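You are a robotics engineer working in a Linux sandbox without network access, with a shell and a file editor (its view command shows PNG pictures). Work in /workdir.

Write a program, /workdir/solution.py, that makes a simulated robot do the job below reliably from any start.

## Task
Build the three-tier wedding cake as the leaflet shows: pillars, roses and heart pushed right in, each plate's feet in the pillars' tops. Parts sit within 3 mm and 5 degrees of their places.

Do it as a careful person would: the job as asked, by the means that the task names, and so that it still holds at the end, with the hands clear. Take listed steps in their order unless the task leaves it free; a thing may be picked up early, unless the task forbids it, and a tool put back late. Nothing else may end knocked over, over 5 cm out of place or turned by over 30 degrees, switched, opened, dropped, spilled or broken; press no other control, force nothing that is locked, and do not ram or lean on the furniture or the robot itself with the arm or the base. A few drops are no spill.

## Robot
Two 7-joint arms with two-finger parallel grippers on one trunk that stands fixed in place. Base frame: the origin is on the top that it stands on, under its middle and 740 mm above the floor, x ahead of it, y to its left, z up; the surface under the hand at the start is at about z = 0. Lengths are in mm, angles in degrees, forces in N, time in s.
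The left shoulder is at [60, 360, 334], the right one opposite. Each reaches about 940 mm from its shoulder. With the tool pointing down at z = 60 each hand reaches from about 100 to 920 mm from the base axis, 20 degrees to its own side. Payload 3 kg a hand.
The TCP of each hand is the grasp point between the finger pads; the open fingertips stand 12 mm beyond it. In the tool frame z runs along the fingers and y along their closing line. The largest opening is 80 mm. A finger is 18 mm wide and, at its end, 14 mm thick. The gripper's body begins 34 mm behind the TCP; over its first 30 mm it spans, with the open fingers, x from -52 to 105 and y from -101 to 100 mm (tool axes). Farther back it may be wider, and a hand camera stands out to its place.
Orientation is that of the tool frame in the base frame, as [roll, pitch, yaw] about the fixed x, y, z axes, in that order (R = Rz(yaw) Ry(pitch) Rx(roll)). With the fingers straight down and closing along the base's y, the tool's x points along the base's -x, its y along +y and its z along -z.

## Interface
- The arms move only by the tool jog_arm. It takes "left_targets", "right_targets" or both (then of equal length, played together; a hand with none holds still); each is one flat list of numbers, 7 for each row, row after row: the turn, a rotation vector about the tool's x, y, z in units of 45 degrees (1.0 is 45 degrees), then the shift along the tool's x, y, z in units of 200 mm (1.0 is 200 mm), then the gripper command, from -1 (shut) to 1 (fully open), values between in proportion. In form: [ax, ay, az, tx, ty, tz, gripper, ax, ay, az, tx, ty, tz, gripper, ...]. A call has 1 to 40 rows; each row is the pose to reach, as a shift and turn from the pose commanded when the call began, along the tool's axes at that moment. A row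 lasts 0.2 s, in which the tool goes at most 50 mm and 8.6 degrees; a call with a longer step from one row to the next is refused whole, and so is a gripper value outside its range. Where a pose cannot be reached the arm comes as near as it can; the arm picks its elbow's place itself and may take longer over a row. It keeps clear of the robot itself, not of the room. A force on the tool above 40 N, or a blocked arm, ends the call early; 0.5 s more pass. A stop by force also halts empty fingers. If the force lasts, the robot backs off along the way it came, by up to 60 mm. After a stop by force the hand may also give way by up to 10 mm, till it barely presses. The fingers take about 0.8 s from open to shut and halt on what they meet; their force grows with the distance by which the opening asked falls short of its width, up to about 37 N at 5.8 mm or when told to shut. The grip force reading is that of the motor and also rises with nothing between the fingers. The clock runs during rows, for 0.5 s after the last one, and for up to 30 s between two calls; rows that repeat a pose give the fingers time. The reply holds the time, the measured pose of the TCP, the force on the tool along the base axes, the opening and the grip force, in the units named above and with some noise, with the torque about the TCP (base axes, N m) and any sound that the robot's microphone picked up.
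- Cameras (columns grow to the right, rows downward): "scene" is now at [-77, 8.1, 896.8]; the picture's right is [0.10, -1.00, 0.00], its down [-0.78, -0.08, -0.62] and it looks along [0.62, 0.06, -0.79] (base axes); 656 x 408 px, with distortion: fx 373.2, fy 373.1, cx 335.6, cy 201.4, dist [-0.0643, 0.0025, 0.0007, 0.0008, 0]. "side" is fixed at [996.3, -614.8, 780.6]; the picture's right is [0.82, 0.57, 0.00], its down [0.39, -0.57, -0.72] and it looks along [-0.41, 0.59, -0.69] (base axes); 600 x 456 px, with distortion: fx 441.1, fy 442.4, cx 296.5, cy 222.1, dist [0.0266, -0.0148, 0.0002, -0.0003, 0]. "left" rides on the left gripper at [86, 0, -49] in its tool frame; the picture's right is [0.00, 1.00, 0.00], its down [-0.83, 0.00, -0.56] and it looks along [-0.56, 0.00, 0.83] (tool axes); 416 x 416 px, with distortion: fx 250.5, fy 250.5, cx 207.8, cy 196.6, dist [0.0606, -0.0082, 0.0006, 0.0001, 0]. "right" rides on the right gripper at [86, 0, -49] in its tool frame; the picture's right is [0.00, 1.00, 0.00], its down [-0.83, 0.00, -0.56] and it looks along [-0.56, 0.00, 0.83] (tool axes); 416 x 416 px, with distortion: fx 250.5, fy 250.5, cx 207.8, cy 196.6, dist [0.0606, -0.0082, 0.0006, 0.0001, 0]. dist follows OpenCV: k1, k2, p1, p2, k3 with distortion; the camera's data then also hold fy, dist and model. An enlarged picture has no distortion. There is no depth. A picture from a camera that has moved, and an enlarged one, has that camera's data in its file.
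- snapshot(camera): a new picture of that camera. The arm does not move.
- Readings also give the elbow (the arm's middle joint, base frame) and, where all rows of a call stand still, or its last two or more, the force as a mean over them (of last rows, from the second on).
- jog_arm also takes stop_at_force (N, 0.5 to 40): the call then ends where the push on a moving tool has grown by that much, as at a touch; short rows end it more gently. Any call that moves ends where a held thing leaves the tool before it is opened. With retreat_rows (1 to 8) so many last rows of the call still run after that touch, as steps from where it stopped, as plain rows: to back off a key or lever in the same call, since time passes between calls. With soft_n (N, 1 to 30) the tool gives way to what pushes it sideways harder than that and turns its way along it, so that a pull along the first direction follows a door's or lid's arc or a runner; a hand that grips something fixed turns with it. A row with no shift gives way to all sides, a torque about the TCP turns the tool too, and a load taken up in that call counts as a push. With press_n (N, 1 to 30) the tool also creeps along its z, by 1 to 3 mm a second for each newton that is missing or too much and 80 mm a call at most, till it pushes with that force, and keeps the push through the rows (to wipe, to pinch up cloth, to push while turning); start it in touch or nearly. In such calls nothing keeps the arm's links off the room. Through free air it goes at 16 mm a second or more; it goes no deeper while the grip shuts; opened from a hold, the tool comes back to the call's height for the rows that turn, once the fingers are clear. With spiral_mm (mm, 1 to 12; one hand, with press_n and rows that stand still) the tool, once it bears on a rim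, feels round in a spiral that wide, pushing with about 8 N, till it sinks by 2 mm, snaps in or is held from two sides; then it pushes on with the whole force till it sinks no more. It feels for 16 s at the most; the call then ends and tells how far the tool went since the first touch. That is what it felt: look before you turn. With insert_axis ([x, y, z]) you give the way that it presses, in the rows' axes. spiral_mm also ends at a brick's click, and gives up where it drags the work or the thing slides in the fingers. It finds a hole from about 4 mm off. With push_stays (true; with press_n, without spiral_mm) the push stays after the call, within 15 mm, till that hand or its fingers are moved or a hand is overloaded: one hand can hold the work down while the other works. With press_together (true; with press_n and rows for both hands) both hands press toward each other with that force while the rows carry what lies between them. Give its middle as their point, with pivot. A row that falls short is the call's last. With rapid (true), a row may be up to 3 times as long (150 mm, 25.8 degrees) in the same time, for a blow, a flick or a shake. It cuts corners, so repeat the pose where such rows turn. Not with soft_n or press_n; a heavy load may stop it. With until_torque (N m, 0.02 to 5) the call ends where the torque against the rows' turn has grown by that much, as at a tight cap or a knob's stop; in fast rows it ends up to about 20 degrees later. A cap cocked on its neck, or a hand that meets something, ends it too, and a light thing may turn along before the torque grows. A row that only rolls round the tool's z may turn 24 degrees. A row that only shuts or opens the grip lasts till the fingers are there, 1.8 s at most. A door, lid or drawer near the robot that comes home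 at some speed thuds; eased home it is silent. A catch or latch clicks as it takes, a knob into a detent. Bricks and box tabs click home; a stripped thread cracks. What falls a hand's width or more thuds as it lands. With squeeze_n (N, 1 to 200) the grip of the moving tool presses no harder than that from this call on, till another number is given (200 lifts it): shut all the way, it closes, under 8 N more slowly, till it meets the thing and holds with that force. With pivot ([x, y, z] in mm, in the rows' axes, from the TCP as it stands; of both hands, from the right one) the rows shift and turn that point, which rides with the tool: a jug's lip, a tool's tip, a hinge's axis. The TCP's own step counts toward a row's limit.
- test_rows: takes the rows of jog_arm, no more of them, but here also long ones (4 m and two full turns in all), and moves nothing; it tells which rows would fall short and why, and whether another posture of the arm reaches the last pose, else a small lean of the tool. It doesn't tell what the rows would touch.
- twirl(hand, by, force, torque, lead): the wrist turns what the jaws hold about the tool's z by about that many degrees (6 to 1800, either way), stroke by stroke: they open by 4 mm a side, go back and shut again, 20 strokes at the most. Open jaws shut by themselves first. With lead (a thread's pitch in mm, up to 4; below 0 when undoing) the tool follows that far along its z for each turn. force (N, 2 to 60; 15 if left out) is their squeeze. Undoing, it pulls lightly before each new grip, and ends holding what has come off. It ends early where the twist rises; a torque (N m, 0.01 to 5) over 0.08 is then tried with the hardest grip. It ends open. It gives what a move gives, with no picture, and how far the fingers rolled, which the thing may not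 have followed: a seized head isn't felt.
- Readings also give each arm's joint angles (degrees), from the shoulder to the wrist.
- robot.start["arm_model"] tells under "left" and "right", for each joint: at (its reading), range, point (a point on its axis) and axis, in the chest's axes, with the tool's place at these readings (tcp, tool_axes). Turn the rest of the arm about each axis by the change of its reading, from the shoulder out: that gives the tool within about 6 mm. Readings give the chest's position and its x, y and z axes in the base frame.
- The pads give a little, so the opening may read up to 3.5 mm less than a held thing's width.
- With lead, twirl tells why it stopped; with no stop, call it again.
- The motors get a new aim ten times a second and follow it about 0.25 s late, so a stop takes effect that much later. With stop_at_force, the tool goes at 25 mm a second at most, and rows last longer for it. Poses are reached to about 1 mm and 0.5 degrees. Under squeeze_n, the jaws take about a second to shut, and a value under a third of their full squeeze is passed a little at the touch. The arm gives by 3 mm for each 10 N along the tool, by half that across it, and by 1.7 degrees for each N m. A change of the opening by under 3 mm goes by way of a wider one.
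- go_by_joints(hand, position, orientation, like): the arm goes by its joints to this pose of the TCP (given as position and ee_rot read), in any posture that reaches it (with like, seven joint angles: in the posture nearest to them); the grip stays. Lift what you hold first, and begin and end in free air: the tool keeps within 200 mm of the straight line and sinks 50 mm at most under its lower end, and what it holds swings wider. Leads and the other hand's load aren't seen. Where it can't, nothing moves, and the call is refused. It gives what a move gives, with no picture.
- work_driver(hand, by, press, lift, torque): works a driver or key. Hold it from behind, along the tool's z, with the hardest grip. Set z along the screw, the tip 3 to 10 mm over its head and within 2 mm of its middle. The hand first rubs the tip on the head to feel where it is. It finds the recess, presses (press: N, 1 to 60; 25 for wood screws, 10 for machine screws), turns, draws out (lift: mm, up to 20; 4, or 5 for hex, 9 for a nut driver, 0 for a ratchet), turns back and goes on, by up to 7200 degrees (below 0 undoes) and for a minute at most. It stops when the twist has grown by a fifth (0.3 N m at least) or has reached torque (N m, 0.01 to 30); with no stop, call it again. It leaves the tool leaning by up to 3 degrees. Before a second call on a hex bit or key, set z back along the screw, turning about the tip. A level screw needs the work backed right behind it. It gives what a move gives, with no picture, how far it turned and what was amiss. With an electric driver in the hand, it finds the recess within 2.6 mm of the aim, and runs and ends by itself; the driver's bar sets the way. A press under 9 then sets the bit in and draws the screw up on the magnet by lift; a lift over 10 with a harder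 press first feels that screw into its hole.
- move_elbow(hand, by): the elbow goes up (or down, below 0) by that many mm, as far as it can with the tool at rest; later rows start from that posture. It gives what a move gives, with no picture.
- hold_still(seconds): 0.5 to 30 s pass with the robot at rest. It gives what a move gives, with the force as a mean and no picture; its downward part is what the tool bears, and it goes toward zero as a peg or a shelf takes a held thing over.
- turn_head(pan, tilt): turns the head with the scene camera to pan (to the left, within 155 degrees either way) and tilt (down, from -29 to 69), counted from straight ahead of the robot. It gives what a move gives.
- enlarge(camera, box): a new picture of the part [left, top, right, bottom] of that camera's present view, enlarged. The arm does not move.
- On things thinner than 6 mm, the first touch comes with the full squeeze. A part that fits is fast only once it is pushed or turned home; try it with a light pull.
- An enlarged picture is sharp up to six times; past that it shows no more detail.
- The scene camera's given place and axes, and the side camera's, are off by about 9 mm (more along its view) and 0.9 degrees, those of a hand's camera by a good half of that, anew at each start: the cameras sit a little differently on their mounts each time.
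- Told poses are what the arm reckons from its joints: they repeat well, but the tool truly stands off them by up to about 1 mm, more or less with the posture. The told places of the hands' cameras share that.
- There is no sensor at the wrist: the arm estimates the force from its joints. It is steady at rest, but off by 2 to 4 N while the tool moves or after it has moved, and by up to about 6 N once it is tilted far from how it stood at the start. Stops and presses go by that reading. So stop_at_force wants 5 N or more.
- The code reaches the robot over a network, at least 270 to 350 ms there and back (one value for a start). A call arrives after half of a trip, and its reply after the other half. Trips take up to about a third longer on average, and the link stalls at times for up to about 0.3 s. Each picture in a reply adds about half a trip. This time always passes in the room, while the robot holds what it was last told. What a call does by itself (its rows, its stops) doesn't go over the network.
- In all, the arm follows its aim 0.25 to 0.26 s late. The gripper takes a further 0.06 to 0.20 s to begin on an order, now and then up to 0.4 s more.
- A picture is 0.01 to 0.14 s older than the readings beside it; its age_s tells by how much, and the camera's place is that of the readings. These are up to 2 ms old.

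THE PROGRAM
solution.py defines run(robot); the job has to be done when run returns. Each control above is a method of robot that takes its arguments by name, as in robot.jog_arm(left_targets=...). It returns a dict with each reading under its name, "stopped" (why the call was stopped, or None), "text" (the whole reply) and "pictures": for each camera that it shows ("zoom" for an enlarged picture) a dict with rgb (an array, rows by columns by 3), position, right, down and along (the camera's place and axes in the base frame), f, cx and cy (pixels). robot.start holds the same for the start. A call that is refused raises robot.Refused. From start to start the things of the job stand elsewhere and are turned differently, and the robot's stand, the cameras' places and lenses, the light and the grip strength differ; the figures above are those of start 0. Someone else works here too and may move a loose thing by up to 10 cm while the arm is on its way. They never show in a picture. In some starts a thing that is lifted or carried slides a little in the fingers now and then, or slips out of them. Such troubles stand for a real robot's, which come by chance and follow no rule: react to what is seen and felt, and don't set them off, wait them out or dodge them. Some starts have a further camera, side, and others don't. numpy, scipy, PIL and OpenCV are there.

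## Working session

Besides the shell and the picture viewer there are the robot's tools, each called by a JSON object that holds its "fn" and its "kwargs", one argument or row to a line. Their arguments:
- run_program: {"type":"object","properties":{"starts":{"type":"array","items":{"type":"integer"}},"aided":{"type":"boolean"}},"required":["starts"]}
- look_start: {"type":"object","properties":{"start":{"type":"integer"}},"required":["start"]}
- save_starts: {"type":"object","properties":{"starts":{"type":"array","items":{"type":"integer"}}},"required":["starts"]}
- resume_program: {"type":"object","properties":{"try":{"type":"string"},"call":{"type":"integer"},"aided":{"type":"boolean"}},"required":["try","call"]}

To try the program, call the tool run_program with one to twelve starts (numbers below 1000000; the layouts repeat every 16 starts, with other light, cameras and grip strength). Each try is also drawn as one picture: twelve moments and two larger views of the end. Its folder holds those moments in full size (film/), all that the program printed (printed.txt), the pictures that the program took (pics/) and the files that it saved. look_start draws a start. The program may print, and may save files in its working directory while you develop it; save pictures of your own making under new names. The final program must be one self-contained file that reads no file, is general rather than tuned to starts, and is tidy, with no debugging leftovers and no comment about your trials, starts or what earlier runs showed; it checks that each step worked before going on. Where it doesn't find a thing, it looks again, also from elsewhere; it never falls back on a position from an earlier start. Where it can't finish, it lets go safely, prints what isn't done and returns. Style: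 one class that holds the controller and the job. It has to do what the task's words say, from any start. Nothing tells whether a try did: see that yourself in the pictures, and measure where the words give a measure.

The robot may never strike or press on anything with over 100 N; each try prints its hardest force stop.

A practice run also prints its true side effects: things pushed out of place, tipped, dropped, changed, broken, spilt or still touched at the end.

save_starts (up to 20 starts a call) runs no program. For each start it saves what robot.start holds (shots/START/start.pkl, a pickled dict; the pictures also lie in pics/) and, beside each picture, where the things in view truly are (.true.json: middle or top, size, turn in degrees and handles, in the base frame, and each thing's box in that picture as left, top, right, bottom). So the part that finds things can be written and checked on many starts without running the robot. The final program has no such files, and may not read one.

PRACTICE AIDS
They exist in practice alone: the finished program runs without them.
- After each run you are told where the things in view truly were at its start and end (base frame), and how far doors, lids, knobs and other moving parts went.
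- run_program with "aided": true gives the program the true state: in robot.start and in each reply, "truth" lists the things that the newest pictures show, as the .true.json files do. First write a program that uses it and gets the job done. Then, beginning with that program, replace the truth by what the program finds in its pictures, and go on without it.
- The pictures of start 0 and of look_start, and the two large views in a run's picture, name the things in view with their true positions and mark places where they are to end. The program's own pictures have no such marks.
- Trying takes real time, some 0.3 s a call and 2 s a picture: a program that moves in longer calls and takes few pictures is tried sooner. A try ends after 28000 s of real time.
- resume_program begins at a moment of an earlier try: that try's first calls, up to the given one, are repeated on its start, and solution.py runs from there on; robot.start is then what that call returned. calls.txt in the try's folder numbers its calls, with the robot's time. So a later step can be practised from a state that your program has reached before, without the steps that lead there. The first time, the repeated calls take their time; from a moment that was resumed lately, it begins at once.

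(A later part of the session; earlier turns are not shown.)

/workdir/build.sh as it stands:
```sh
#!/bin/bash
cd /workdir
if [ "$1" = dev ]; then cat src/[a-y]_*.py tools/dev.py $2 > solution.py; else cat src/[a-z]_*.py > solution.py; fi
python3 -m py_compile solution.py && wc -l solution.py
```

```bash
cd /workdir && cat src/h_tiers.py src/i_job.py src/z_run.py
```

```text
    # ---------------------------------------------------------------- the upper tiers

    def measure(self, tier, view):
        """Where a picture shows a tier, in the frame in which it is expected, and the slope of the line of sight.

        It goes by the holes in its top and, for the top tier, by its six pink dots. None if they are not seen.
        """
        view = SimpleNamespace(**{**vars(view), "pose": inv(tier.pose) @ view.pose})
        holes, pose = self.holes(view, 0), None
        holes = holes[norm(holes[:, :3], axis=1) < tier.kind.radius]
        if tier.kind is not TOP:
            pose = self.triangle(holes, norm(tier.kind.sockets[0]))
        elif len(holes) == 1:
            red = cv2.GaussianBlur(np.log(view.rgb[..., 0] + 4) - np.log(view.rgb[..., 1] + 4), (0, 0), 2)
            dots = ring(39, 360, -9)
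            facing = dots[:, :2] @ (view.pose[:2, 3] - holes[0, :2]) > 0
            pink = (self.sample(red, self.project(view, dots + holes[0, :3])) * facing).reshape(6, 60).sum(0)
            pose = frame(holes[0, :3], np.argmax(pink))
        return None if pose is None else (pose, (view.pose - pose)[:3, 3] / view.pose[2, 3])

    def locate(self, tier, *levels):
        """Finds a tier's pose from where both cameras' lines of sight cross; its top is likely at one of the levels."""
        sort, views = tier.kind, self.look_twice(tier.pose[:3, 3], 2.6 * tier.kind.plate, tier)
        tier.pose = frame(tier.pose[:3, 3], 180)
        if not all(self.measure(tier, view) for view in views):
            tier.pose = self.fit(sort, tier.pose, views, (12, 12, 10, 12, 12, 0), self.clutter(tier), rounds=20)[0]
        sightings = [self.measure(tier, view) for view in views]
        if not all(sightings):
            self.forget(tier)
            raise Setback(f"the {sort.name} is not where it should be")
        (first, one), (second, two) = sightings
        rise = (second - first)[:3, 3] @ (one - two) / norm(one - two) ** 2
        rise = next((level for level in np.subtract(levels, tier.pose[2, 3]) if abs(rise - level) < 2.5), rise)
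        yaw, period = heading(first[:3, 0]), 60 if sort is TOP else 120
        yaw = wrap(yaw + wrap(heading(second[:3, 0]) - yaw, 60) / 2, period)
        tier.pose = tier.pose @ frame((first[:3, 3] + second[:3, 3] + rise * (one + two)) / 2, yaw)
        pose, mark = self.fit(sort, tier.pose, views, (3, 3, 1.5, 4, 4, 0), self.clutter(tier), rounds=14)
        tier.pose = pose if tilt(pose) > 3 and mark > 0.35 else frame(tier.pose[:3, 3], heading(tier.pose[:3, 0]))

    def tier_seat(self, sort):
        """Where a tier belongs: on the pillars of the tier below, with half of that one's offset taken out."""
        post = TALL if sort is MIDDLE else SHORT
        below, bottom = self.having(post.tier)[0].pose, self.having(BOTTOM)[0].pose
        height = below[2, 3] + post.height - post.peg + sort.height
        return frame((*(below + bottom)[:2, 3] / 2, height), heading((below + bottom)[:3, 0]))

    def check_tier(self, tier):
        """Whether a tier that was just located stands with its feet in the pillars' tops; it then counts as placed."""
        seat = self.tier_seat(tier.kind)
        turn = heading(tier.pose[:3, 0]) - heading(seat[:3, 0])
        pose = tier.pose @ frame(yaw=wrap(turn, 60 if tier.kind is TOP else 120) - turn)
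        if np.less(apart(pose, seat), (2.5, 4)).all():
            tier.pose = spun(pose, self.having(BOTTOM)[0].pose[:3, 0]) if tier.kind is TOP else pose
            tier.placed = True
        return tier.placed

    def confirm(self, sort):
        """Looks whether a tier that was just let go is in its place."""
        tier = self.add(sort, self.tier_seat(sort))
        self.locate(tier, tier.pose[2, 3])
        if not self.check_tier(tier):
            raise Setback(f"the {sort.name} does not sit on its pillars")

    def waiting_tier(self, sort):
        """Finds a tier that is to be put on; if it is nowhere on the table, it may stand askew on the cake."""
        try:
            tier = self.loose(sort)[0]
        except Setback:
            tier = self.add(sort, self.tier_seat(sort))
        self.locate(tier, *[pose[2, 3] for pose in sort.stances + [self.tier_seat(sort)]])
        return tier

    def leave_riser(self, tier):
        if abs(tier.pose[2, 3] - tier.kind.top) < 3:
            self.fixtures.append(self.solids(tier)[-1])

    @staticmethod
    def cradle(pose, hold, out):
        """The tool's pose when the sides of its open fingers stand out mm off the rim of the middle tier's plate.

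        hold gives the side that they come from, their lean, the depth beyond the TCP at which the rim touches
        them, and a spin of 180 if the camera is to be on the inside.
        """
        reach = np.sqrt(MIDDLE.plate ** 2 - (CRADLE_GAP / 2) ** 2) + out
        rim = pose @ frame(yaw=hold.side) @ frame((reach, 0, 2 - MIDDLE.height), 180, -hold.lean)
        return rim @ DOWN @ frame((9, 0, -hold.depth), hold.spin)

    def best_cradle(self, tier, stages):
        """The best options, by hand, for both hands to hold the middle tier between them through these stages."""
        pairs, depth = [], max(1, 13.5 + MIDDLE.height - tier.pose[2, 3])
        for lean, bearing, spins in product(LEANS, range(0, 360, 6), ((0, 0), (180, 0), (0, 180))):
            if -25 < wrap(bearing + heading(tier.pose[:3, 0]) - 90) + 90 < 205:
                pairs.append([])
                for hand, side, spin in zip(HANDS, (bearing, bearing + 180), spins):
                    hold = SimpleNamespace(side=side, lean=lean, depth=depth, spin=spin)
                    hold.path = [self.cradle(pose, hold, out) for pose, out in stages]
                    strain = max(abs(self.roll(hand, hold.path[1]) + 45) - 110, 0)
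                    hold.cost = (LEANS[0] - lean) ** 2 + spin / 5 + strain
                    pairs[-1].append(hold)
        solids, least, best = self.obstacles(tier), np.inf, None
        for pair in sorted(pairs, key=lambda pair: pair[0].cost + pair[1].cost):
            if pair[0].cost + pair[1].cost >= least:
                break
            plans = [self.plan(hand, [option], solids, CRADLE_GAP, 12, True) for hand, option in zip(HANDS, pair)]
            for (i, left), (j, right) in product(*map(enumerate, plans)):
                ways = [[hold.way[int(n)] for n in np.linspace(0, len(hold.way) - 1, 10)] for hold in (left, right)]
                room = min(self.clearance(self.limbs("left", one), self.arm_solids("right", two, 0), enough=70)
                           for one, two in zip(*ways))
                cost = left.cost + right.cost + (70 - room) ** 2 / 40 + 20 * (bool(i) + bool(j))
                if room > 15 and cost < least:
                    least, best = cost, {"left": left, "right": right}
        return best

    def sag(self, hand, pose):
        """How far below a pose the cradled middle tier hangs at three spots of the pink ribbon on one hand's side."""
        view = self.photo(hand, self.centre(MIDDLE, pose), 240)
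        facing, heights, sags = heading(view.pose[:3, 3] - pose[:3, 3]), np.arange(-68, -25, 0.25), []
        for turn in -20, 0, 20:
            spots = carry(frame(pose[:3, 3], facing + turn), lattice([60], range(-6, 7, 2), heights))
            colours = np.log(self.sample(view.rgb, self.project(view, spots)) + 4)
            red = (colours[:, 0] - colours[:, 1]).reshape(-1, len(heights)).mean(0)
            band = np.convolve(red - np.median(red), np.full(45, 1 / 45), "same")
            sags.append(RIBBON - heights[band.argmax()] if band.max() > 0.15 else np.inf)
        return sags

    def mount_middle(self, sort):
        """Carries the middle tier by the rim of its plate, pressed lightly between both hands, onto the pillars."""
        tier = self.waiting_tier(sort)
        if self.check_tier(tier):
            return
        found, seat = tier.pose, self.tier_seat(sort)
        start = frame(carry(found, [-sort.height * UP])[0] + sort.height * UP, heading(found[:3, 0]))
        lifted, over = moved(start, (seat[2, 3] + HOVER - start[2, 3]) * UP), moved(seat, HOVER * UP)
        raised, low, across = moved(start, (FOOT + 2) * UP), moved(seat, (FOOT + 1) * UP), glide(lifted, over)
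        stages = [(moved(start, 90 * UP), CLEAR), (moved(start, 40 * UP), CLEAR), (start, CLEAR), (start, SNUG)]
        stages += [(pose, SNUG) for pose in [lifted] + across[5::6] + [over, low]]
        pair = self.best_cradle(tier, stages + [(low, CLEAR), (moved(low, 90 * UP), CLEAR)])
        if pair is None:
            raise Setback("the hands cannot get at the middle tier from both sides")
        snug = SNUG - min(self.slips + max(25 - pair["left"].lean, 0) / 3, 2.5)

        def both(poses, out=snug, **options):
            paths = {hand: [self.cradle(pose, hold, out) for pose in poses] for hand, hold in pair.items()}
            return self.jog(paths, **options)

        def sags(pose):
            return np.array([self.sag(hand, pose) for hand, hold in pair.items() if not hold.spin])

        def squeeze(pose, out=snug):
            return both([pose], 1, step=3) and both([pose], out / 2, step=0.4) and both([pose], out, step=0.2)

        def loosen(pose):
            """Opens slowly, so that the tier stays in the middle while it springs back and slides down."""
            both([pose], 1, step=0.25)
            both([pose], CLEAR, step=2)

        def leave(pose):
            both([moved(pose, 90 * UP)], CLEAR, step=20)

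        def give_up(pose, reason):
            self.slips += 1
            loosen(pose)
            leave(pose)
            raise Setback(reason)

        self.park("right")
        for hand in HANDS:
            self.arms[hand].gap = CRADLE_GAP
            self.travel(hand, pair[hand].path[0], pair[hand].way[0])
        self.refit(tier, [self.photo(hand, self.centre(sort, start), 240) for hand in HANDS])
        if apart(tier.pose, found)[0] > 3:
            raise Setback("the middle tier was moved")
        if not (both([moved(start, 30 * UP)], CLEAR) and both([start], CLEAR, step=5, stop_at_force=8)):
            leave(start)
            raise Setback("the hands met something beside the middle tier")
        if not (squeeze(start) and both(glide(start, raised), rest=10)) or np.abs(sags(raised)).mean(1).max() > 4.5:
            give_up(raised, "the middle tier did not come up between the hands")
        self.forget(tier)
        self.leave_riser(tier)
        if not both(glide(raised, lifted) + across):
            both([lifted], step=15, turn=2)
            back = raised if np.median(sags(lifted)) < 9 else lifted
            both([back], step=5, stop_at_force=6)
            give_up(back, "the middle tier could not be carried to the cake")
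        sag = np.median(sags(over))
        if sag > 12:
            give_up(over, "the middle tier slipped from between the hands")
        low = moved(low, max(sag, 0) * UP)
        both(glide(over, low), rest=2)
        loosen(low)
        for out in -2, -4, SNUG:
            if np.abs(sags(seat)).max() < 1.8:
                break
            low = moved(seat, 3 * UP)
            squeeze(low, out)
            loosen(low)
        leave(low)
        self.confirm(sort)

    def feet_show(self, before, after, pose):
        """How plainly feet have appeared under the top tier, between two pictures taken from one place."""
        points = (ring(32, 3, -TOP.height)[:, None] + lattice((-1, 0, 1), (-1, 0, 1), (-5, -4, -3))).reshape(-1, 3)
        old, new = (self.sample(view.rgb, self.project(view, carry(pose, points))) + 25 for view in (before, after))
        return np.abs(np.log(new / old)).mean()

    def placings(self, hand, grasp):
        """Yields the ways to stand the top tier, held like this, on its pillars."""
        options = []
        for turn in (0, 120, -120):
            seat = self.tier_seat(TOP) @ frame(yaw=turn)
            path = [moved(seat @ inv(grasp), rise * UP) for rise in (FOOT + HOVER, 0, 60)]
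            options.append(SimpleNamespace(path=path, seat=seat, cost=abs(turn) + self.effort(hand, path[1])))
        return self.plan(hand, options, self.obstacles(*self.having(TOP)), gap=80)

    def mount_top(self, sort):
        """Takes the top tier gently by its sides, makes sure of where its feet are and stands it on the pillars."""
        if not self.carriers(sort):
            tier = self.waiting_tier(sort)
            choice = next(((hand, option) for hand in self.nearer_first(tier.pose[:3, 3])
                           for option in self.approaches(hand, tier)
                           if any(self.placings(hand, inv(option.grip.tool)))), None)
            if choice is None:
                raise Setback("the top tier cannot be reached")
            self.take(choice[0], tier, choice[1])
            self.leave_riser(tier)
        hand = self.carriers(sort)[0]
        load = self.arms[hand].load
        work = next(self.placings(hand, load.grasp), None)
        if work is None:
            raise Setback("the top tier cannot be put on as it is held")
        feet, levels = work.seat[:3, 3] + (15 - sort.height) * UP, []
        eyes = self.post_lookout(hand, work, feet, None, (90, 94, 87), range(0, 360, 60))
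        if len(eyes) < 2:
            raise Setback("the top tier's feet cannot be watched")
        for rise in FOOT + 9, FOOT + 3:
            views = [self.photo(eye, feet + 20 * UP, 150) for eye in eyes]
            self.gauge(hand, views)
            held = self.tool(hand) @ load.grasp
            levels.append(views[1])
            if tilt(held) > 10 or len(levels) == 1 and held[2, 3] < work.seat[2, 3] + FOOT + HOVER - 8:
                raise Setback("the top tier shifted in the fingers")
            if len(levels) == 2:
                right, wrong = (self.feet_show(*levels, held @ frame(yaw=yaw)) for yaw in (0, 60))
                if wrong > 1.5 * right:
                    load.grasp = load.grasp @ frame(yaw=np.copysign(60, wrap(180 - heading(load.origin[:3, 0]))))
                if right < 1.5 * wrong:
                    raise Setback("the top tier's feet are not over the pillars")
            self.ease(hand, moved(work.seat, rise * UP) @ inv(load.grasp), step=8, turn=3, rest=2)
        self.ease(hand, moved(work.seat, (FOOT - 2) * UP) @ inv(load.grasp), step=1, stop_at_force=5)
        self.let_go(hand)
        self.confirm(sort)

    # ---------------------------------------------------------------- the job

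    def recover(self):
        """After a setback: opens empty fingers; if setbacks go on, puts the load down and checks the cake's place."""
        for hand, arm in self.arms.items():
            if np.greater(apart(self.tool(hand), arm.aim), (6, 3)).any():
                arm.aim = self.tool(hand)
            if arm.load is not None:
                arm.load.failures += 1
                if not self.holds(hand):
                    self.let_go(hand, back=0)
                elif arm.load.failures > 3:
                    self.set_down(hand)
        if self.setbacks % 4 == 3 and any(thing.placed for thing in self.things):
            self.find_cake()

    def persist(self, step, *arguments, tries=10):
        """Runs a step until it works, or raises its last setback."""
        for attempt in range(tries):
            self.setbacks = attempt
            try:
                if attempt:
                    self.recover()
                return step(*arguments)
            except (Setback, self.robot.Refused, ValueError, cv2.error) as trouble:
                print(f"Setback: {trouble}")
                reason = str(trouble)
        raise Setback(reason)

    def withdraw(self, hand):
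        if self.arms[hand].load is not None:
            self.set_down(hand)
        self.park(hand)

    def clear_hands(self):
        for hand in HANDS:
            try:
                self.persist(self.withdraw, hand, tries=3)
            except Setback as trouble:
                print(f"The {hand} hand is not clear: {trouble}")

    def build(self):
        steps = [(self.mount_part, ROSE), (self.mount_part, TALL), (self.mount_middle, MIDDLE),
                 (self.mount_part, SHORT), (self.mount_top, TOP), (self.mount_part, HEART)]
        try:
            self.persist(self.orient, tries=3)
            try:
                self.persist(self.make_room, tries=4)
            except Setback:
                self.clear_hands()
            for step, sort in steps:
                while sum(thing.placed for thing in self.having(sort)) < sort.count:
                    self.persist(step, sort)
        except Setback as trouble:
            print(f"Giving up: {trouble}")
        self.clear_hands()
        undone = [sort.name for _, sort in steps if sum(thing.placed for thing in self.having(sort)) < sort.count]
        print("Not done: " + ", ".join(undone) if undone else "The cake is built.")


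def run(robot):
    CakeBuilder(robot).build()
```

```bash
cd /workdir && cat src/d_look.py src/f_find.py
```

```text
    # ---------------------------------------------------------------- pictures

    def photo(self, hand, point=None, size=0):
        """A picture from a hand's camera: all that it sees, or a field size mm wide round a point."""
        arm = self.arms[hand]
        width = arm.camera["rgb"].shape[0]
        corner, side = np.zeros(2), width
        if point is not None:
            x, y, depth = carry(inv(self.tool(hand) @ arm.mount @ arm.skew), [point])[0]
            side = np.clip(size * arm.camera["f"] / depth, width / 6, width)
            middle = np.array([x, y]) * arm.camera["f"] / depth + [arm.camera["cx"], arm.camera["cy"]]
            corner = np.clip(middle - side / 2, 0, width - side)
        picture = self.call("enlarge", camera=hand, box=[int(v) for v in (*corner, *corner + side)])["pictures"]["zoom"]
        told = np.eye(4)
        told[:3] = np.c_[picture["right"], picture["down"], picture["along"], picture["position"]]
        view = SimpleNamespace(hand=hand, told=told, rgb=picture["rgb"].astype(np.float32), told_f=picture["f"],
                               middle=np.array([picture["cx"], picture["cy"]]), maps={}, grippers=[
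                solid for side in HANDS
                for solid in self.gripper_solids(self.tool(side), self.gap(side))])
        return self.rectify(view)

    def rectify(self, view):
        """Gives a picture its camera's pose and focal length as far as they are calibrated."""
        arm = self.arms[view.hand]
        view.pose, view.f = moved(view.told @ arm.skew, arm.bias), view.told_f * arm.focus
        return view

    @staticmethod
    def project(view, points):
        local = carry(inv(view.pose), points)
        return local[..., :2] / np.maximum(local[..., 2:], 1) * view.f + view.middle

    @staticmethod
    def unproject(view, pixels, z):
        """Where the rays through these pixels meet the level z."""
        rays = np.c_[(pixels - view.middle) / view.f, np.ones(len(pixels))] @ view.pose[:3, :3].T
        return view.pose[:3, 3] + rays * ((z - view.pose[2, 3]) / np.minimum(rays[:, 2:], -1e-3))

    @staticmethod
    def sample(image, pixels, outside=0):
        flat = pixels.reshape(-1, pixels.shape[-2], 2).astype(np.float32)
        values = cv2.remap(image, flat, None, cv2.INTER_LINEAR, borderValue=(outside,) * 4)
        return values.reshape(pixels.shape[:-1] + image.shape[2:])

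    def viewpoints(self, hand, point, slants, ranges, solids, yaws=range(0, 360, 30), near=25):
        """Options for looking at a point, slanted from the vertical by so much, with nothing in the line of sight.

        After a setback their costs are shuffled a little, so that the next look comes from elsewhere.
        """
        arm, options = self.arms[hand], []
        for (i, slant), (j, reach), yaw in product(enumerate(slants), enumerate(ranges), yaws):
            lens = frame(point, yaw + 90, 0, 180 - slant) @ frame((0, 0, -reach))
            sight = np.linspace(point, lens[:3, 3], int(reach / 10))[int(near / 10):-3]
            if self.clearance(np.c_[sight, np.linspace(0, 4, len(sight))], solids, enough=1) > 0:
                pose = lens @ inv(arm.mount @ arm.skew)
                cost = 12 * (i + j) + self.effort(hand, pose) + self.random.uniform(0, 20 * min(self.setbacks, 4))
                options.append(SimpleNamespace(path=[pose], yaw=yaw, cost=cost))
        return options

    def look(self, hand, point, size, slants=(34, 20, 48), ranges=(230, 290), at=None, **more):
        """Brings a hand's camera to bear on a point (of the thing at) and takes a picture."""
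        options = self.viewpoints(hand, point, slants, ranges, self.obstacles(at), **more)
        option = next(self.plan(hand, options, self.obstacles(), spare=25), None)
        if option is None:
            raise Setback(f"the {hand} camera cannot look at {np.round(point)}")
        self.go(hand, option)
        return self.photo(hand, point, size)

    def look_twice(self, point, size, at):
        """Two pictures whose lines of sight cross at a point, one from each hand if both can get there."""
        (near, far), aspects = self.nearer_first(point), (point, size, (34, 45, 25), (260, 330), at)
        try:
            first = self.look(far, *aspects, yaws=range(0, 360, 20))
        except Setback:
            first = self.look(near, *aspects, yaws=range(0, 360, 20))
        return [first, self.look(near, *aspects, yaws=heading(first.pose[:3, 2]) + np.r_[70:300:20])]

    # ---------------------------------------------------------------- holes and the cameras' calibration

    def holes(self, view, z):
        """The round dark holes in bright level surfaces at the height z: rows of x, y, z and radius."""
        grey = cv2.GaussianBlur(view.rgb.mean(2), (0, 0), 0.7)
        scale = view.f / norm(self.unproject(view, np.array([grey.shape]) / 2, z)[0] - view.pose[:3, 3])
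        ground = cv2.morphologyEx(grey, cv2.MORPH_CLOSE, np.ones((int(12 * scale) * 2 + 3,) * 2, np.uint8))
        shade = grey / (ground + 1)
        count, labels, stats, _ = cv2.connectedComponentsWithStats((shade < 0.75).astype(np.uint8))
        spokes, found = ring(1, 32), []
        for label in np.nonzero((stats[:, 4] > 6) & (stats[:, 4] < 500 * scale ** 2))[0]:
            rows, columns = np.nonzero(labels == label)
            points = self.unproject(view, np.c_[columns, rows], z)
            centre = points.mean(0)
            spread = np.sqrt(np.maximum(np.linalg.eigvalsh(np.cov(points[:, :2].T)), 0)) * 2
            radius = spread.mean()
            if shade[rows, columns].min() > 0.5 or spread[0] < 0.7 * spread[1] or not 2.5 < radius < 11:
                continue
            for _ in range(2):
                steps = np.linspace(radius - 2 - 1 / scale, radius + 2 + 2 / scale, 80)
                values = self.sample(grey, self.project(view, centre + spokes[:, None] * steps[:, None]))
                outer = values[:, -8:].mean(1, keepdims=True)
                radii = steps[-1 - np.argmax(values[:, ::-1] < 0.8 * outer, 1)]
                terms = np.c_[spokes[:, :2], np.ones(len(spokes))]
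                *shift, radius = circle = np.linalg.lstsq(terms, radii, rcond=None)[0]
                centre[:2] += shift
            if np.std(radii - terms @ circle) < 0.3 + 0.3 / scale and outer.min() > 0.7 * outer.max():
                found.append([*centre, radius])
        return np.array(found).reshape(-1, 4)

    @staticmethod
    def triangle(holes, radius, tolerance=0.08):
        """The frame of three big holes that lie evenly round a circle, with x to the one nearest the robot."""
        best, pose = tolerance, None
        for three in combinations(holes[holes[:, 3] > 6, :3], 3):
            centre = np.mean(three, 0)
            arms = (three - centre)[:, :2] @ [1, 1j]
            error = np.abs(np.abs(arms) / radius - 1).max()
            if error < best:
                best, pose = error, frame(centre, 180 + wrap(np.angle((arms ** 3).sum(), deg=True) / 3 - 180, 120))
        return pose

    def sight_cake(self, view):
        """The bottom tier's pose by its holes, and those that a picture shows with their pixels; None if too few."""
        holes = self.holes(view, BOTTOM.top)
        pose = self.triangle(holes, norm(TALL_SEATS[0]))
        if pose is None:
            return None
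        gaps = norm(carry(pose, BOTTOM.sockets)[:, None] - holes[:, :3], axis=2)
        seen = gaps.min(1) < 5
        if seen.sum() < 4:
            return None
        pixels = self.project(view, holes[gaps.argmin(1)[seen], :3])
        return SimpleNamespace(view=view, pose=pose, points=BOTTOM.sockets[seen], pixels=pixels)

    def calibrate(self, hand, tier):
        """Finds how the camera really sits on the hand from several views of the bottom tier's six holes."""
        arm, sightings = self.arms[hand], []
        bearing = heading(tier.pose[:3, 3] - arm.points[1])
        for turn, slant, reach in (-140, 22, 300), (-80, 42, 230), (-10, 45, 300), (25, 15, 220), (85, 30, 260):
            yaws = bearing + SIDE[hand] * turn + np.array([-12, 0, 12])
            try:
                view = self.look(hand, tier.pose[:3, 3], 215, (slant, 34), (reach, 320), tier, yaws=yaws)
            except Setback:
                continue
            sighting = self.sight_cake(view)
            if sighting:
                tier.pose = sighting.pose
                sightings.append(sighting)
        if len(sightings) < 4:
            raise Setback("the bottom tier's holes were not seen often enough")

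        def misfit(x):
            arm.skew, arm.focus, errors = twist(x[:6]), 1 + x[6] / 100, [x[:7] / [60, 60, 60, 6, 6, 6, 6]]
            for seen in sightings:
                pixels = self.project(self.rectify(seen.view), carry(frame(x[7:10], x[10]), seen.points))
                errors.append((pixels - seen.pixels).ravel() * 250 / seen.view.f)
            return np.concatenate(errors)

        arm.bias = np.zeros(3)
        start = np.r_[np.zeros(7), tier.pose[:3, 3], 180 + wrap(heading(tier.pose[:3, 0]) - 180, 120)]
        result = least_squares(misfit, start, loss="soft_l1", f_scale=0.3)
        error = np.sqrt(np.mean(misfit(result.x) ** 2))
        if error > 0.6:
            arm.skew, arm.focus = np.eye(4), 1.0
            raise Setback(f"the {hand} camera's views of the bottom tier do not agree")
        spots = carry(tier.pose, np.r_[ring(25, 24), ring(65, 24)])
        icing = np.concatenate([self.sample(seen.view.rgb, self.project(seen.view, spots)) for seen in sightings])
        arm.icing = np.log(icing[icing.max(1) <= min(245, np.median(icing.max(1)))] + 4).mean(0)
        return frame(result.x[7:10], result.x[10])

    # ---------------------------------------------------------------- keeping track of the things

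    def having(self, sort):
        return [thing for thing in self.things if thing.kind is sort]

    def add(self, sort, pose, placed=False):
        self.things.append(SimpleNamespace(kind=sort, pose=pose, placed=placed, studied=placed))
        return self.things[-1]

    def forget(self, thing):
        self.things = [other for other in self.things if other is not thing]

    @staticmethod
    def centre(sort, pose):
        return carry(pose, [sort.middle])[0]

    def carriers(self, sort):
        return [hand for hand, arm in self.arms.items() if arm.load is not None and arm.load.kind is sort]

    def missing(self, sort):
        return sort.count - len(self.carriers(sort)) - len(self.having(sort))

    @staticmethod
    def nearer_first(point):
        return HANDS if point[1] > 0 else HANDS[::-1]

    def take_stock(self, view, sorts, levels):
        """Drops the loose things that a picture shows to be gone, then adds the missing ones that it shows."""
        for thing in [thing for thing in self.things if not thing.placed]:
            sort, solids = thing.kind, self.clutter(thing)
            if (self.visible(view, carry(thing.pose, sort.core), solids).mean() > 0.7
                    and self.fit(sort, thing.pose, [view], (2, 2, 0, 0, 0, 1), solids, rounds=6)[1] < 0.15):
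                self.forget(thing)
        for sort in filter(self.missing, sorts):
            hits = self.search(sort, view, self.missing(sort), levels if sort.peg else (0,))
            for pose, mark in sorted(hits, key=lambda hit: -hit[1]):
                core = carry(pose, sort.core)
                if mark > 0.25 and self.missing(sort) and not any(
                        self.covered(view, core, other) for other in self.things if other.kind.colour == sort.colour):
                    close = self.photo(view.hand, core.mean(0), 1.3 * sort.length + 50)
                    pose, mark = self.fit(sort, pose, [close], self.slack(sort, pose, 2, 0), self.clutter(), rounds=8)
                    if sort.peg and 0.6 * sort.sure < mark < sort.sure:
                        pose, mark = self.fit(sort, pose, [close], (2, 2, 0, 4, 4, 4), self.clutter())
                    if mark > sort.sure:
                        self.add(sort, pose)

    def covered(self, view, points, thing):
        """Whether most of these points fall on a known thing of a like size in the picture."""
        hull = cv2.convexHull(self.project(view, carry(thing.pose, thing.kind.bulk[:, :3])).astype(np.float32))
        inside = [cv2.pointPolygonTest(hull, tuple(pixel), False) > 0 for pixel in self.project(view, points)]
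        return np.mean(inside) > 0.5 and thing.kind.width < 3 * np.ptp(points, axis=0).max()

    @staticmethod
    def slack(sort, pose, across, up):
        """How far a thing at rest may be off a pose, for a fit: an upright one stays upright."""
        lean = 0 if tilt(pose) < 1 else 4
        return across, across, up, lean, lean, 0 if sort.round and not lean else 4

    def tour(self):
        """Yields the number of one station after another, with the picture from there."""
        for number, (hand, point, slants, reach, yaws) in enumerate(STATIONS):
            try:
                if self.arms[OTHER[hand]].aim[2, 3] < 300:
                    self.park(OTHER[hand])
                view = self.look(hand, np.array(point), 2000, slants, (reach,), yaws=yaws, near=200)
            except Setback:
                continue
            yield number, view

    def scan(self, sorts):
        """Looks over the table until nothing of these sorts is missing."""
        for number, view in self.tour() if any(map(self.missing, sorts)) else []:
            tops = {round(thing.pose[2, 3]) for sort in (BOTTOM, MIDDLE, TOP) for thing in self.having(sort)}
            self.take_stock(view, sorts, (0, 12, BLOCK_HEIGHT, *tops) if number > 2 else (0,))
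            self.overviews[number], view.maps = view, {}
            if not any(map(self.missing, sorts)):
                break
        blocks = [solid for thing in self.things if thing.kind.colour == "wood" for solid in self.solids(thing)]
        for part in [thing for thing in self.things if thing.kind.peg and not thing.studied]:
            if tilt(part.pose) > 1 or all(distance(solid, part.pose[None, :3, 3])[0] > -5 for solid in blocks):
                self.study(part)

    def study(self, part):
        """Makes out, from two sides, how a part that is out of its block lies, and what is next to it."""
        sort, spot = part.kind, self.centre(part.kind, part.pose)
        hand = self.nearer_first(spot)[0]
        views = [self.look(hand, spot, 230, (25, 12, 40), (260, 320), part)]
        yaws = heading(views[0].pose[:3, 2]) + np.r_[70:300:20]
        views.append(self.look(hand, spot, 230, (30, 42, 15), (260, 320), part, yaws=yaws))
        self.forget(part)
        for thing in self.things:
            if not thing.placed and norm(self.centre(thing.kind, thing.pose) - spot) < 130:
                spread = self.slack(thing.kind, thing.pose, 2, 0)
                pose, mark = self.fit(thing.kind, thing.pose, views, spread, self.clutter(thing))
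                thing.pose = self.squared(thing.kind, pose) if mark > thing.kind.sure else thing.pose
        level = max(carry(part.pose, sort.bulk[:, :3])[:, 2].min(), 0) if tilt(part.pose) > 45 else 0
        hits = [hit for view in views for hit in self.search(sort, view, 1, {0, level if level > 8 else 0})]
        best = sort.sure, None
        for pose in [part.pose] + [pose for pose, _ in sorted(hits, key=lambda hit: -hit[1])[:5]]:
            if norm(self.centre(sort, pose) - spot) < 60:
                for lean in (0, 10) if tilt(pose) < 1 else (10,):
                    turn = 0 if sort.round and not lean else 8
                    pose, mark = self.fit(sort, pose, views, (4, 4, 5, lean, lean, turn), self.clutter(), rounds=14)
                    best = max(best, (mark - lean / 200, pose), key=lambda entry: entry[0])
        if best[1] is not None:
            self.add(sort, self.squared(sort, best[1])).studied = True

    @staticmethod
    def squared(sort, pose):
        """A round part's pose with its x level, since its turn about its own axis means nothing."""
        return spun(pose, np.cross(UP, pose[:3, 2])) if sort.round and tilt(pose) > 1 else pose

    def refit(self, thing, views):
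        """Brings a thing's pose up to date from these pictures; it is forgotten if the last one does not show it."""
        sort, solids = thing.kind, self.clutter(thing)
        spread = np.array(self.slack(sort, thing.pose, 3, 1.5 if sort.peg else 0))
        spread[2:5] *= len(views) > 1
        pose, _ = self.fit(sort, thing.pose, views, spread, solids)
        if self.quality(sort, pose, views[-1:], solids) < 0.6 * sort.sure:
            self.forget(thing)
            raise Setback(f"the {sort.name} is no longer where it was")
        thing.pose = spun(pose, thing.pose[:3, 0]) if sort.round else pose

    def survey(self):
        """Looks for whatever is missing; a block or the leaflet that a whole scan did not show is not sought again."""
        self.scan([sort for sort in KINDS if not any(sort is lost for lost in self.given_up)])
        self.given_up = [sort for sort in (LEAFLET, PILLAR_BLOCK, FLOWER_BLOCK) if self.missing(sort)]

    def loose(self, sort):
        """The things of a sort that are to be placed next: those that stray on the cake, else upright ones first."""
        self.survey()
        things = [thing for thing in self.having(sort) if not thing.placed]
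        if not things:
            raise Setback(f"no {sort.name} was found")
        cake = drum(self.having(BOTTOM)[0].pose, BOTTOM.radius, 0, 400)
        strays = [thing for thing in things if distance(cake, [self.centre(sort, thing.pose)])[0] < 0]
        return sorted(strays or things, key=lambda thing: (round(tilt(thing.pose) / 30), thing.studied))

    def orient(self):
        """Finds the bottom tier, calibrates both cameras on it and ties both arms to one frame."""
        self.things = []
        sighting = next(filter(None, (self.sight_cake(view) for _, view in self.tour())), None)
        if sighting is None:
            raise Setback("the bottom tier was not found")
        tier = self.add(BOTTOM, sighting.pose)
        poses = {hand: self.calibrate(hand, tier) for hand in HANDS[::-1]}
        middle = np.mean([pose[:3, 3] for pose in poses.values()], 0)
        tier.pose = frame((*middle[:2], BOTTOM.top), heading(sum(pose[:3, 0] for pose in poses.values())))
        tier.placed = True
        for hand, arm in self.arms.items():
            arm.bias = tier.pose[:3, 3] - poses[hand][:3, 3]
            arm.aim = moved(arm.aim, arm.bias)

    def find_cake(self):
        """Checks where the cake stands by its outline, and how it is turned by the dark of its holes and roses."""
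        cake, hand = self.having(BOTTOM)[0], min(HANDS, key=lambda hand: self.arms[hand].load is not None)
        placed = [thing for thing in self.things if thing.placed]
        self.park(OTHER[hand])
        view = self.look(hand, cake.pose[:3, 3], 2000, (12, 25), (450,), near=400)

        def paleness(poses, points):
            return self.sample(self.colour(view, "pale"), self.project(view, carry(poses, points))).mean(1)

        poses = cake.pose @ twist(lattice(*[range(-132, 133, 6)] * 2, *[[0]] * 4))
        pose = poses[np.argmax(paleness(poses, ring(92, 60)) - paleness(poses, ring(135, 60, -BOTTOM.top)) / 2)]
        pose, mark = self.fit(BOTTOM, pose, [view], (6, 6, 0, 0, 0, 0), self.clutter(*placed), rounds=14)
        dark = [socket + ring(bore / 2, 8) for socket, bore in zip(BOTTOM.sockets, BOTTOM.bores)]
        dark += [carry(inv(cake.pose) @ rose.pose, ring(13, 24, 43)) for rose in self.having(ROSE) if rose.placed]
        poses = pose @ twist(lattice(*[[0]] * 5, np.arange(-60, 60, 0.5)))
        shade = np.convolve(np.tile(paleness(poses, np.concatenate(dark)), 3), np.ones(9), "same")[240:480]
        pose = poses[shade.argmin()]
        if mark > 0.35 and np.greater(apart(pose, cake.pose), (4, 4)).any():
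            motion = pose @ inv(cake.pose)
            for thing in placed:
                thing.pose = motion @ thing.pose
```

```bash
cd /workdir && cat tools/mkresume.py; cat tools/dev.py; ls runs | tail -20; tail -50 runs/030_start525/trace.txt; cat runs/030_start525/printed.txt | tail -30
```

```text
"""mkresume.py RUN VIEW -> /tmp/resume.py (state at that picture, hands empty); then ./build.sh dev "/tmp/resume.py exp.py" and resume at the printed call"""
import sys,pickle,base64,numpy as np
L=pickle.load(open(f'/workdir/runs/{sys.argv[1]}/log.pkl','rb'));v=L['views'][int(sys.argv[2])]
for a in L['arms'].values():a.camera=dict(a.camera,rgb=np.zeros((416,1),np.uint8))
ov=[L['views'][i] for i in getattr(v,'over',[])[:3] if i>=0]
S=dict(arms=L['arms'],things=v.things,aims=getattr(v,'aims',None),overviews=ov,fixtures=getattr(v,'fixtures',[]))
open('/tmp/resume.py','w').write('RESUME=%r\n'%base64.b64encode(pickle.dumps(S)).decode());print('call',v.call,v.stack,[(n,p) for n,_,p in v.things if p][-1:])


# ---- development logging only
import pickle,time,traceback,sys,resource,base64,copy
np.set_printoptions(suppress=True,linewidth=220,precision=2)
def run(robot):
    if 'RESUME' in globals():
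        S=pickle.loads(base64.b64decode(RESUME));CakeBuilder.describe_arm=lambda s,h:S['arms'][h]
    k=CakeBuilder(robot)
    if 'RESUME' in globals():
        for nm,p,pl in S['things']:k.add([s for s in KINDS if s.name==nm][0],p,pl).studied=True
        for h,a in k.arms.items():a.aim=S['aims'][h] if S['aims'] else k.tool(h);a.gap=min(80,round(k.gap(h)));a.load=None
        for v in S['overviews']:v.rgb=cv2.imdecode(v.rgb,1).astype(np.float32);v.maps={}
        k.overviews=dict(enumerate(S['overviews']));k.fixtures=S['fixtures'];k.orient=lambda:None
    log=dict(views=[],fits=[],events=[]);t0=time.time();out=open('trace.txt','w')
    def say(*a):
        out.write('%.0f/%.0f #%d '%(k.reading['time_s'],time.time()-t0,n[0])+' '.join('%.2f'%x if isinstance(x,(float,np.floating)) else str(x) for x in a)+'\n');out.flush()
    n=[0];last=[None];k.say=say
    def P(p):return '%s t%.1f y%.1f'%(p[:3,3].round(1),tilt(p),heading(p[:3,0]) if tilt(p)<45 or tilt(p)>135 else heading(p[:3,2]))
    def wrapm(name,after=None,before=None):
        f=getattr(k,name)
        def g(*a,**kw):
            if before:before(*a,**kw)
            r=f(*a,**kw)
            if after:after(r,*a,**kw)
            return r
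        setattr(k,name,g)
    def idx(v):return getattr(v,'n',-1)
    def dump():
        for v in log['views']:k.rectify(v)
        arms={h:SimpleNamespace(**{**vars(a),'load':None}) for h,a in k.arms.items()}
        pickle.dump(dict(log,arms=arms,things=[(t.kind.name,t.pose,t.placed) for t in k.things]),open('log.pkl','wb'))
    def a_call(r,c,**kw):
        n[0]+=1
        if c=='enlarge':
            last[0]=r.get('truth');return
        if c=='hold_still':return
        if c=='test_rows':say('  test_rows',{a:b for a,b in r.items() if a!='pictures'});return
        for h in HANDS:
            if h+'_targets' in kw or kw.get('hand')==h:
                say('  .',c[:3],h[0],len(kw.get(h+'_targets',[]))//7,P(k.tool(h)),'lag',np.array(apart(k.tool(h),k.arms[h].aim)),'F',np.array(r[h+'_wrist_force']).round(1),'gap',r[h+'_finger_gap'],r[h+'_finger_force'],('STOP '+r['stopped'][:200]) if r['stopped'] else '')
        if 'sound' in r['text'].lower():say('   SOUND',[l for l in r['text'].split('\n') if 'sound' in l.lower()])
    wrapm('call',a_call)
    def a_photo(v,*a,**kw):
        v.stack=[f.name for f in traceback.extract_stack() if f.name not in('g','a_photo','run','<listcomp>')][-4:];v.tools={h:k.tool(h) for h in HANDS};v.things=[(t.kind.name,t.pose.copy(),t.placed) for t in k.things];v.call=n[0];v.truth=k.truth=last[0];v.n=len(log['views']);v.aims={h:a.aim for h,a in k.arms.items()};v.fixtures=list(k.fixtures);v.over=[idx(w) for w in k.overviews.values()];w=copy.copy(v);w.maps={};w.rgb=cv2.imencode('.png',v.rgb.astype(np.uint8))[1];log['views'].append(w);v.n%25==0 and dump();say('  photo',len(log['views'])-1,v.hand,v.stack[-3:])
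    wrapm('photo',a_photo)
    def a_fit(r,sort,pose,views,spread,*a,**kw):
        who=[f.name for f in traceback.extract_stack() if f.name not in('g','a_fit','<listcomp>')][-1]
        if who=='search':return
        log['fits'].append(dict(who=who,sort=sort.name,start=pose,pose=r[0],q=r[1],views=[idx(v) for v in views],spread=spread,vp=[v.pose.copy() for v in views]))
        if who!='take_stock' or len(log['views'])-1==idx(views[0]) and views[0].f>260:say(' fit',len(log['fits'])-1,who,sort.name,log['fits'][-1]['views'],'q',r[1],P(r[0]),'d',(r[0]-pose)[:3,3].round(1),'a%.1f'%apart(r[0],pose)[1])
    wrapm('fit',a_fit)
    wrapm('add',lambda r,*a,**kw:say('ADD',r.kind.name,P(r.pose),'placed' if r.placed else ''))
    wrapm('hole_offset',lambda r,v,*a:say(' offset',v.hand,r))
    wrapm('measure',lambda r,t,v:say(' measure',v.hand,None if r is None else P(t.pose@r[0])))
    wrapm('find_cake',lambda r:say('CAKE',P(k.having(BOTTOM)[0].pose)))
    wrapm('drag',before=lambda p,w:say('DRAG',P(p.pose),w))
    wrapm('stroke',lambda r,*a:say(' stroke',r and (r[0],P(r[1].path[2]),round(r[1].room))))
    wrapm('best_cradle',lambda r,t,*a:say('CRADLE',r and [(o.lean,o.spin,int(wrap(o.side+heading(t.pose[:3,0]))),round(o.room)) for o in r.values()]))
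    wrapm('sag',lambda r,h,p:say(' sag',h,'/'.join('%.1f'%x for x in r),[(t['centre'],t['tilt']) for t in k.truth or [] if 'middle' in t['name']]))
    wrapm('feet_show',lambda r,*a:say(' feet',float(r)))
    wrapm('locate',lambda r,t,*a:say(' located',P(t.pose)))
    wrapm('calibrate',lambda r,h,t:say('CAL',h,P(r),k.arms[h].skew[:3,3],k.arms[h].focus))
    wrapm('take',before=lambda h,t,o:say('TAKE',h,t.kind.name,P(t.pose),getattr(o.grip,'family',''),'slope',o.slope,'room',o.room))
    wrapm('post_lookout',lambda r,*a:say(' eyes',r),lambda h,w,*a:say('WORK',h,P(w.path[1]),'room',w.room))
    wrapm('set_down',before=lambda h:say('SET DOWN',h))
    wrapm('park',before=lambda h,**kw:say(' park',h))
    wrapm('recover',before=lambda:say('RECOVER'))
    init=Setback.__init__
    Setback.__init__=lambda s,*a:(init(s,*a),say('SETBACK',*a))[0]
    try:
        DEV(k) if 'DEV' in globals() else k.build()
    except Exception:
        traceback.print_exc(file=sys.stdout)
    finally:
        dump();say('END','MB',resource.getrusage(resource.RUSAGE_SELF).ru_maxrss//1024,'cpu',time.process_time())
026_start314
026_start316
026_start318
026_start319
027_start1008
027_start2001
027_start3010
027_start4003
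027_start5012
027_start6005
028_start1008
028_start409
028_start5012
029_start409
030_start513
030_start518
030_start521
030_start523
030_start525
031_start523
898/1484 #444   photo 157 left ['recover', 'find_cake', 'look']
898/1484 #444  fit 126 find_cake bottom tier [157] q 0.41 [616.5  -0.1  88. ] t0.0 y-180.0 d [1.7 6.3 0. ] a0.0
898/1484 #444 CAKE [614.8  -0.4  88. ] t0.0 y-180.0
898/1484 #444 WORK right [614.   -0.5 310.9] t179.7 y-121.3 room 10
907/1500 #445   . jog l 37 [413.7 123.6 324.2] t127.1 y-30.6 lag [0.52 0.2 ] F [-1.5 -2.2 -1. ] gap 59.80 0.10 
912/1508 #446   . jog r 21 [614.4  -0.  342.5] t179.7 y-121.4 lag [0.79 0.22] F [ 2.2 -0.6 -2. ] gap 64.50 3.30 
912/1508 #446  eyes ['right', 'left']
912/1510 #447   photo 158 right ['build', 'persist', 'mount_top']
912/1512 #448   photo 159 left ['build', 'persist', 'mount_top']
912/1512 #448  fit 127 gauge top tier [158, 159] q 0.35 [614.8  -0.8 332.6] t0.3 y-176.5 d [-0.2 -0.7  0. ] a0.4
915/1516 #449   . jog r 4 [613.2  -0.2 326.9] t179.7 y-121.4 lag [0.66 0.29] F [ 2.1  0.  -1.2] gap 64.50 3.50 
915/1517 #450   photo 160 right ['build', 'persist', 'mount_top']
915/1519 #451   photo 161 left ['build', 'persist', 'mount_top']
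915/1519 #451  fit 128 gauge top tier [160, 161] q 0.33 [613.9  -0.6 316.7] t0.5 y-177.3 d [ 0.3  0.4 -0.2] a0.8
915/1519 #451  feet 0.09
915/1519 #451  feet 0.80
915/1519 #451 SETBACK the top tier's feet are not over the pillars
915/1519 #451 RECOVER
915/1519 #451 SET DOWN right
922/1529 #452   . jog r 21 [ 589.3 -469.8  399.8] t179.1 y-179.9 lag [0.66 0.22] F [ 0.   0.2 -1.1] gap 64.50 3.80 
924/1532 #453   . jog r 7 [ 589.3 -469.   147.4] t179.1 y-179.9 lag [0.31 0.3 ] F [ 1.9  0.3 -2. ] gap 64.50 3.10 
925/1535 #454   . jog r 3 [ 589.2 -469.2   88. ] t179.1 y-179.9 lag [0.4 0.3] F [ 1.6 -0.7 -0.4] gap 64.50 4.00 
928/1539 #455   . jog r 8 [ 589.1 -469.1   67.4] t179.4 y-179.9 lag [0.47 0.32] F [ 0.7 -0.2 -1.1] gap 64.50 2.90 
929/1541 #456   . jog r 1 [ 589.1 -469.1   67.4] t179.4 y179.6 lag [0.47 0.23] F [-0.1 -0.4 -1.2] gap 80.10 0.00 
931/1543 #457   . jog r 5 [ 588.8 -468.7  128. ] t179.4 y179.6 lag [0.74 0.23] F [ 1.3  1.2 -0.4] gap 80.10 0.10 
931/1543 #457 ADD top tier [ 589.5 -470.1   56. ] t0.0 y180.0 
931/1544 #457 SETBACK the left camera cannot look at [ 589. -470.   56.]
931/1544 #457 RECOVER
931/1544 #457 SETBACK the left camera cannot look at [ 589. -470.   56.]
931/1544 #457 RECOVER
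931/1544 #457 SETBACK the left camera cannot look at [ 589. -470.   56.]
931/1544 #457 RECOVER
931/1544 #457  park right
936/1549 #458   . jog r 16 [ 339.6 -530.3  420.1] t179.9 y179.8 lag [0.49 0.25] F [ 0.9  0.6 -1.7] gap 80.10 0.00 
944/1558 #459   . jog l 40 [603.2 128.8 463.3] t142.7 y91.9 lag [0.53 0.08] F [ 1.5 -0.9  0.6] gap 59.80 0.00 
948/1562 #460   . jog l 14 [519.   56.7 432.3] t170.6 y149.1 lag [0.53 0.27] F [1.3 0.9 0.5] gap 59.80 0.20 
948/1563 #461   photo 162 left ['recover', 'find_cake', 'look']
948/1563 #461  fit 129 find_cake bottom tier [162] q 0.29 [605.2   2.6  88. ] t0.0 y-180.0 d [26.4 -8.9  0. ] a0.0
948/1563 #461 CAKE [614.8  -0.4  88. ] t0.0 y-180.0
948/1563 #461 SETBACK the left camera cannot look at [ 589. -470.   56.]
948/1563 #461 RECOVER
948/1564 #461 SETBACK the left camera cannot look at [ 589. -470.   56.]
948/1564 #461 RECOVER
948/1564 #461 SETBACK the left camera cannot look at [ 589. -470.   56.]
948/1564 #461 SETBACK the left camera cannot look at [ 589. -470.   56.]
948/1564 #461  park left
954/1570 #462   . jog l 19 [339.5 529.3 419.8] t179.7 y179.9 lag [0.89 0.33] F [ 0.1 -1.  -0.5] gap 59.80 0.00 
956/1572 #463   . go_ l 0 [340.3 530.  419.7] t179.8 y180.0 lag [0.41 0.22] F [ 0.2 -1.9  1.1] gap 59.80 0.10 
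956/1572 #463  park right
956/1572 #463 END MB 234 cpu 81.88
drops {'rose': 'lift', 'tall pillar': 'lift', 'short pillar': 'lift', 'heart': 'high', 'top tier': 'lift'}
Setback: the rose slipped out of the fingers
Setback: the tall pillar slipped out of the fingers
Setback: the short pillar slipped out of the fingers
Setback: the top tier cannot be made out in the fingers
Setback: the top tier cannot be made out in the fingers
Setback: the top tier's feet are not over the pillars
Setback: the top tier's feet are not over the pillars
Setback: the left camera cannot look at [ 589. -470.   56.]
Setback: the left camera cannot look at [ 589. -470.   56.]
Setback: the left camera cannot look at [ 589. -470.   56.]
Setback: the left camera cannot look at [ 589. -470.   56.]
Setback: the left camera cannot look at [ 589. -470.   56.]
Setback: the left camera cannot look at [ 589. -470.   56.]
Giving up: the left camera cannot look at [ 589. -470.   56.]
Not done: top tier, heart
```

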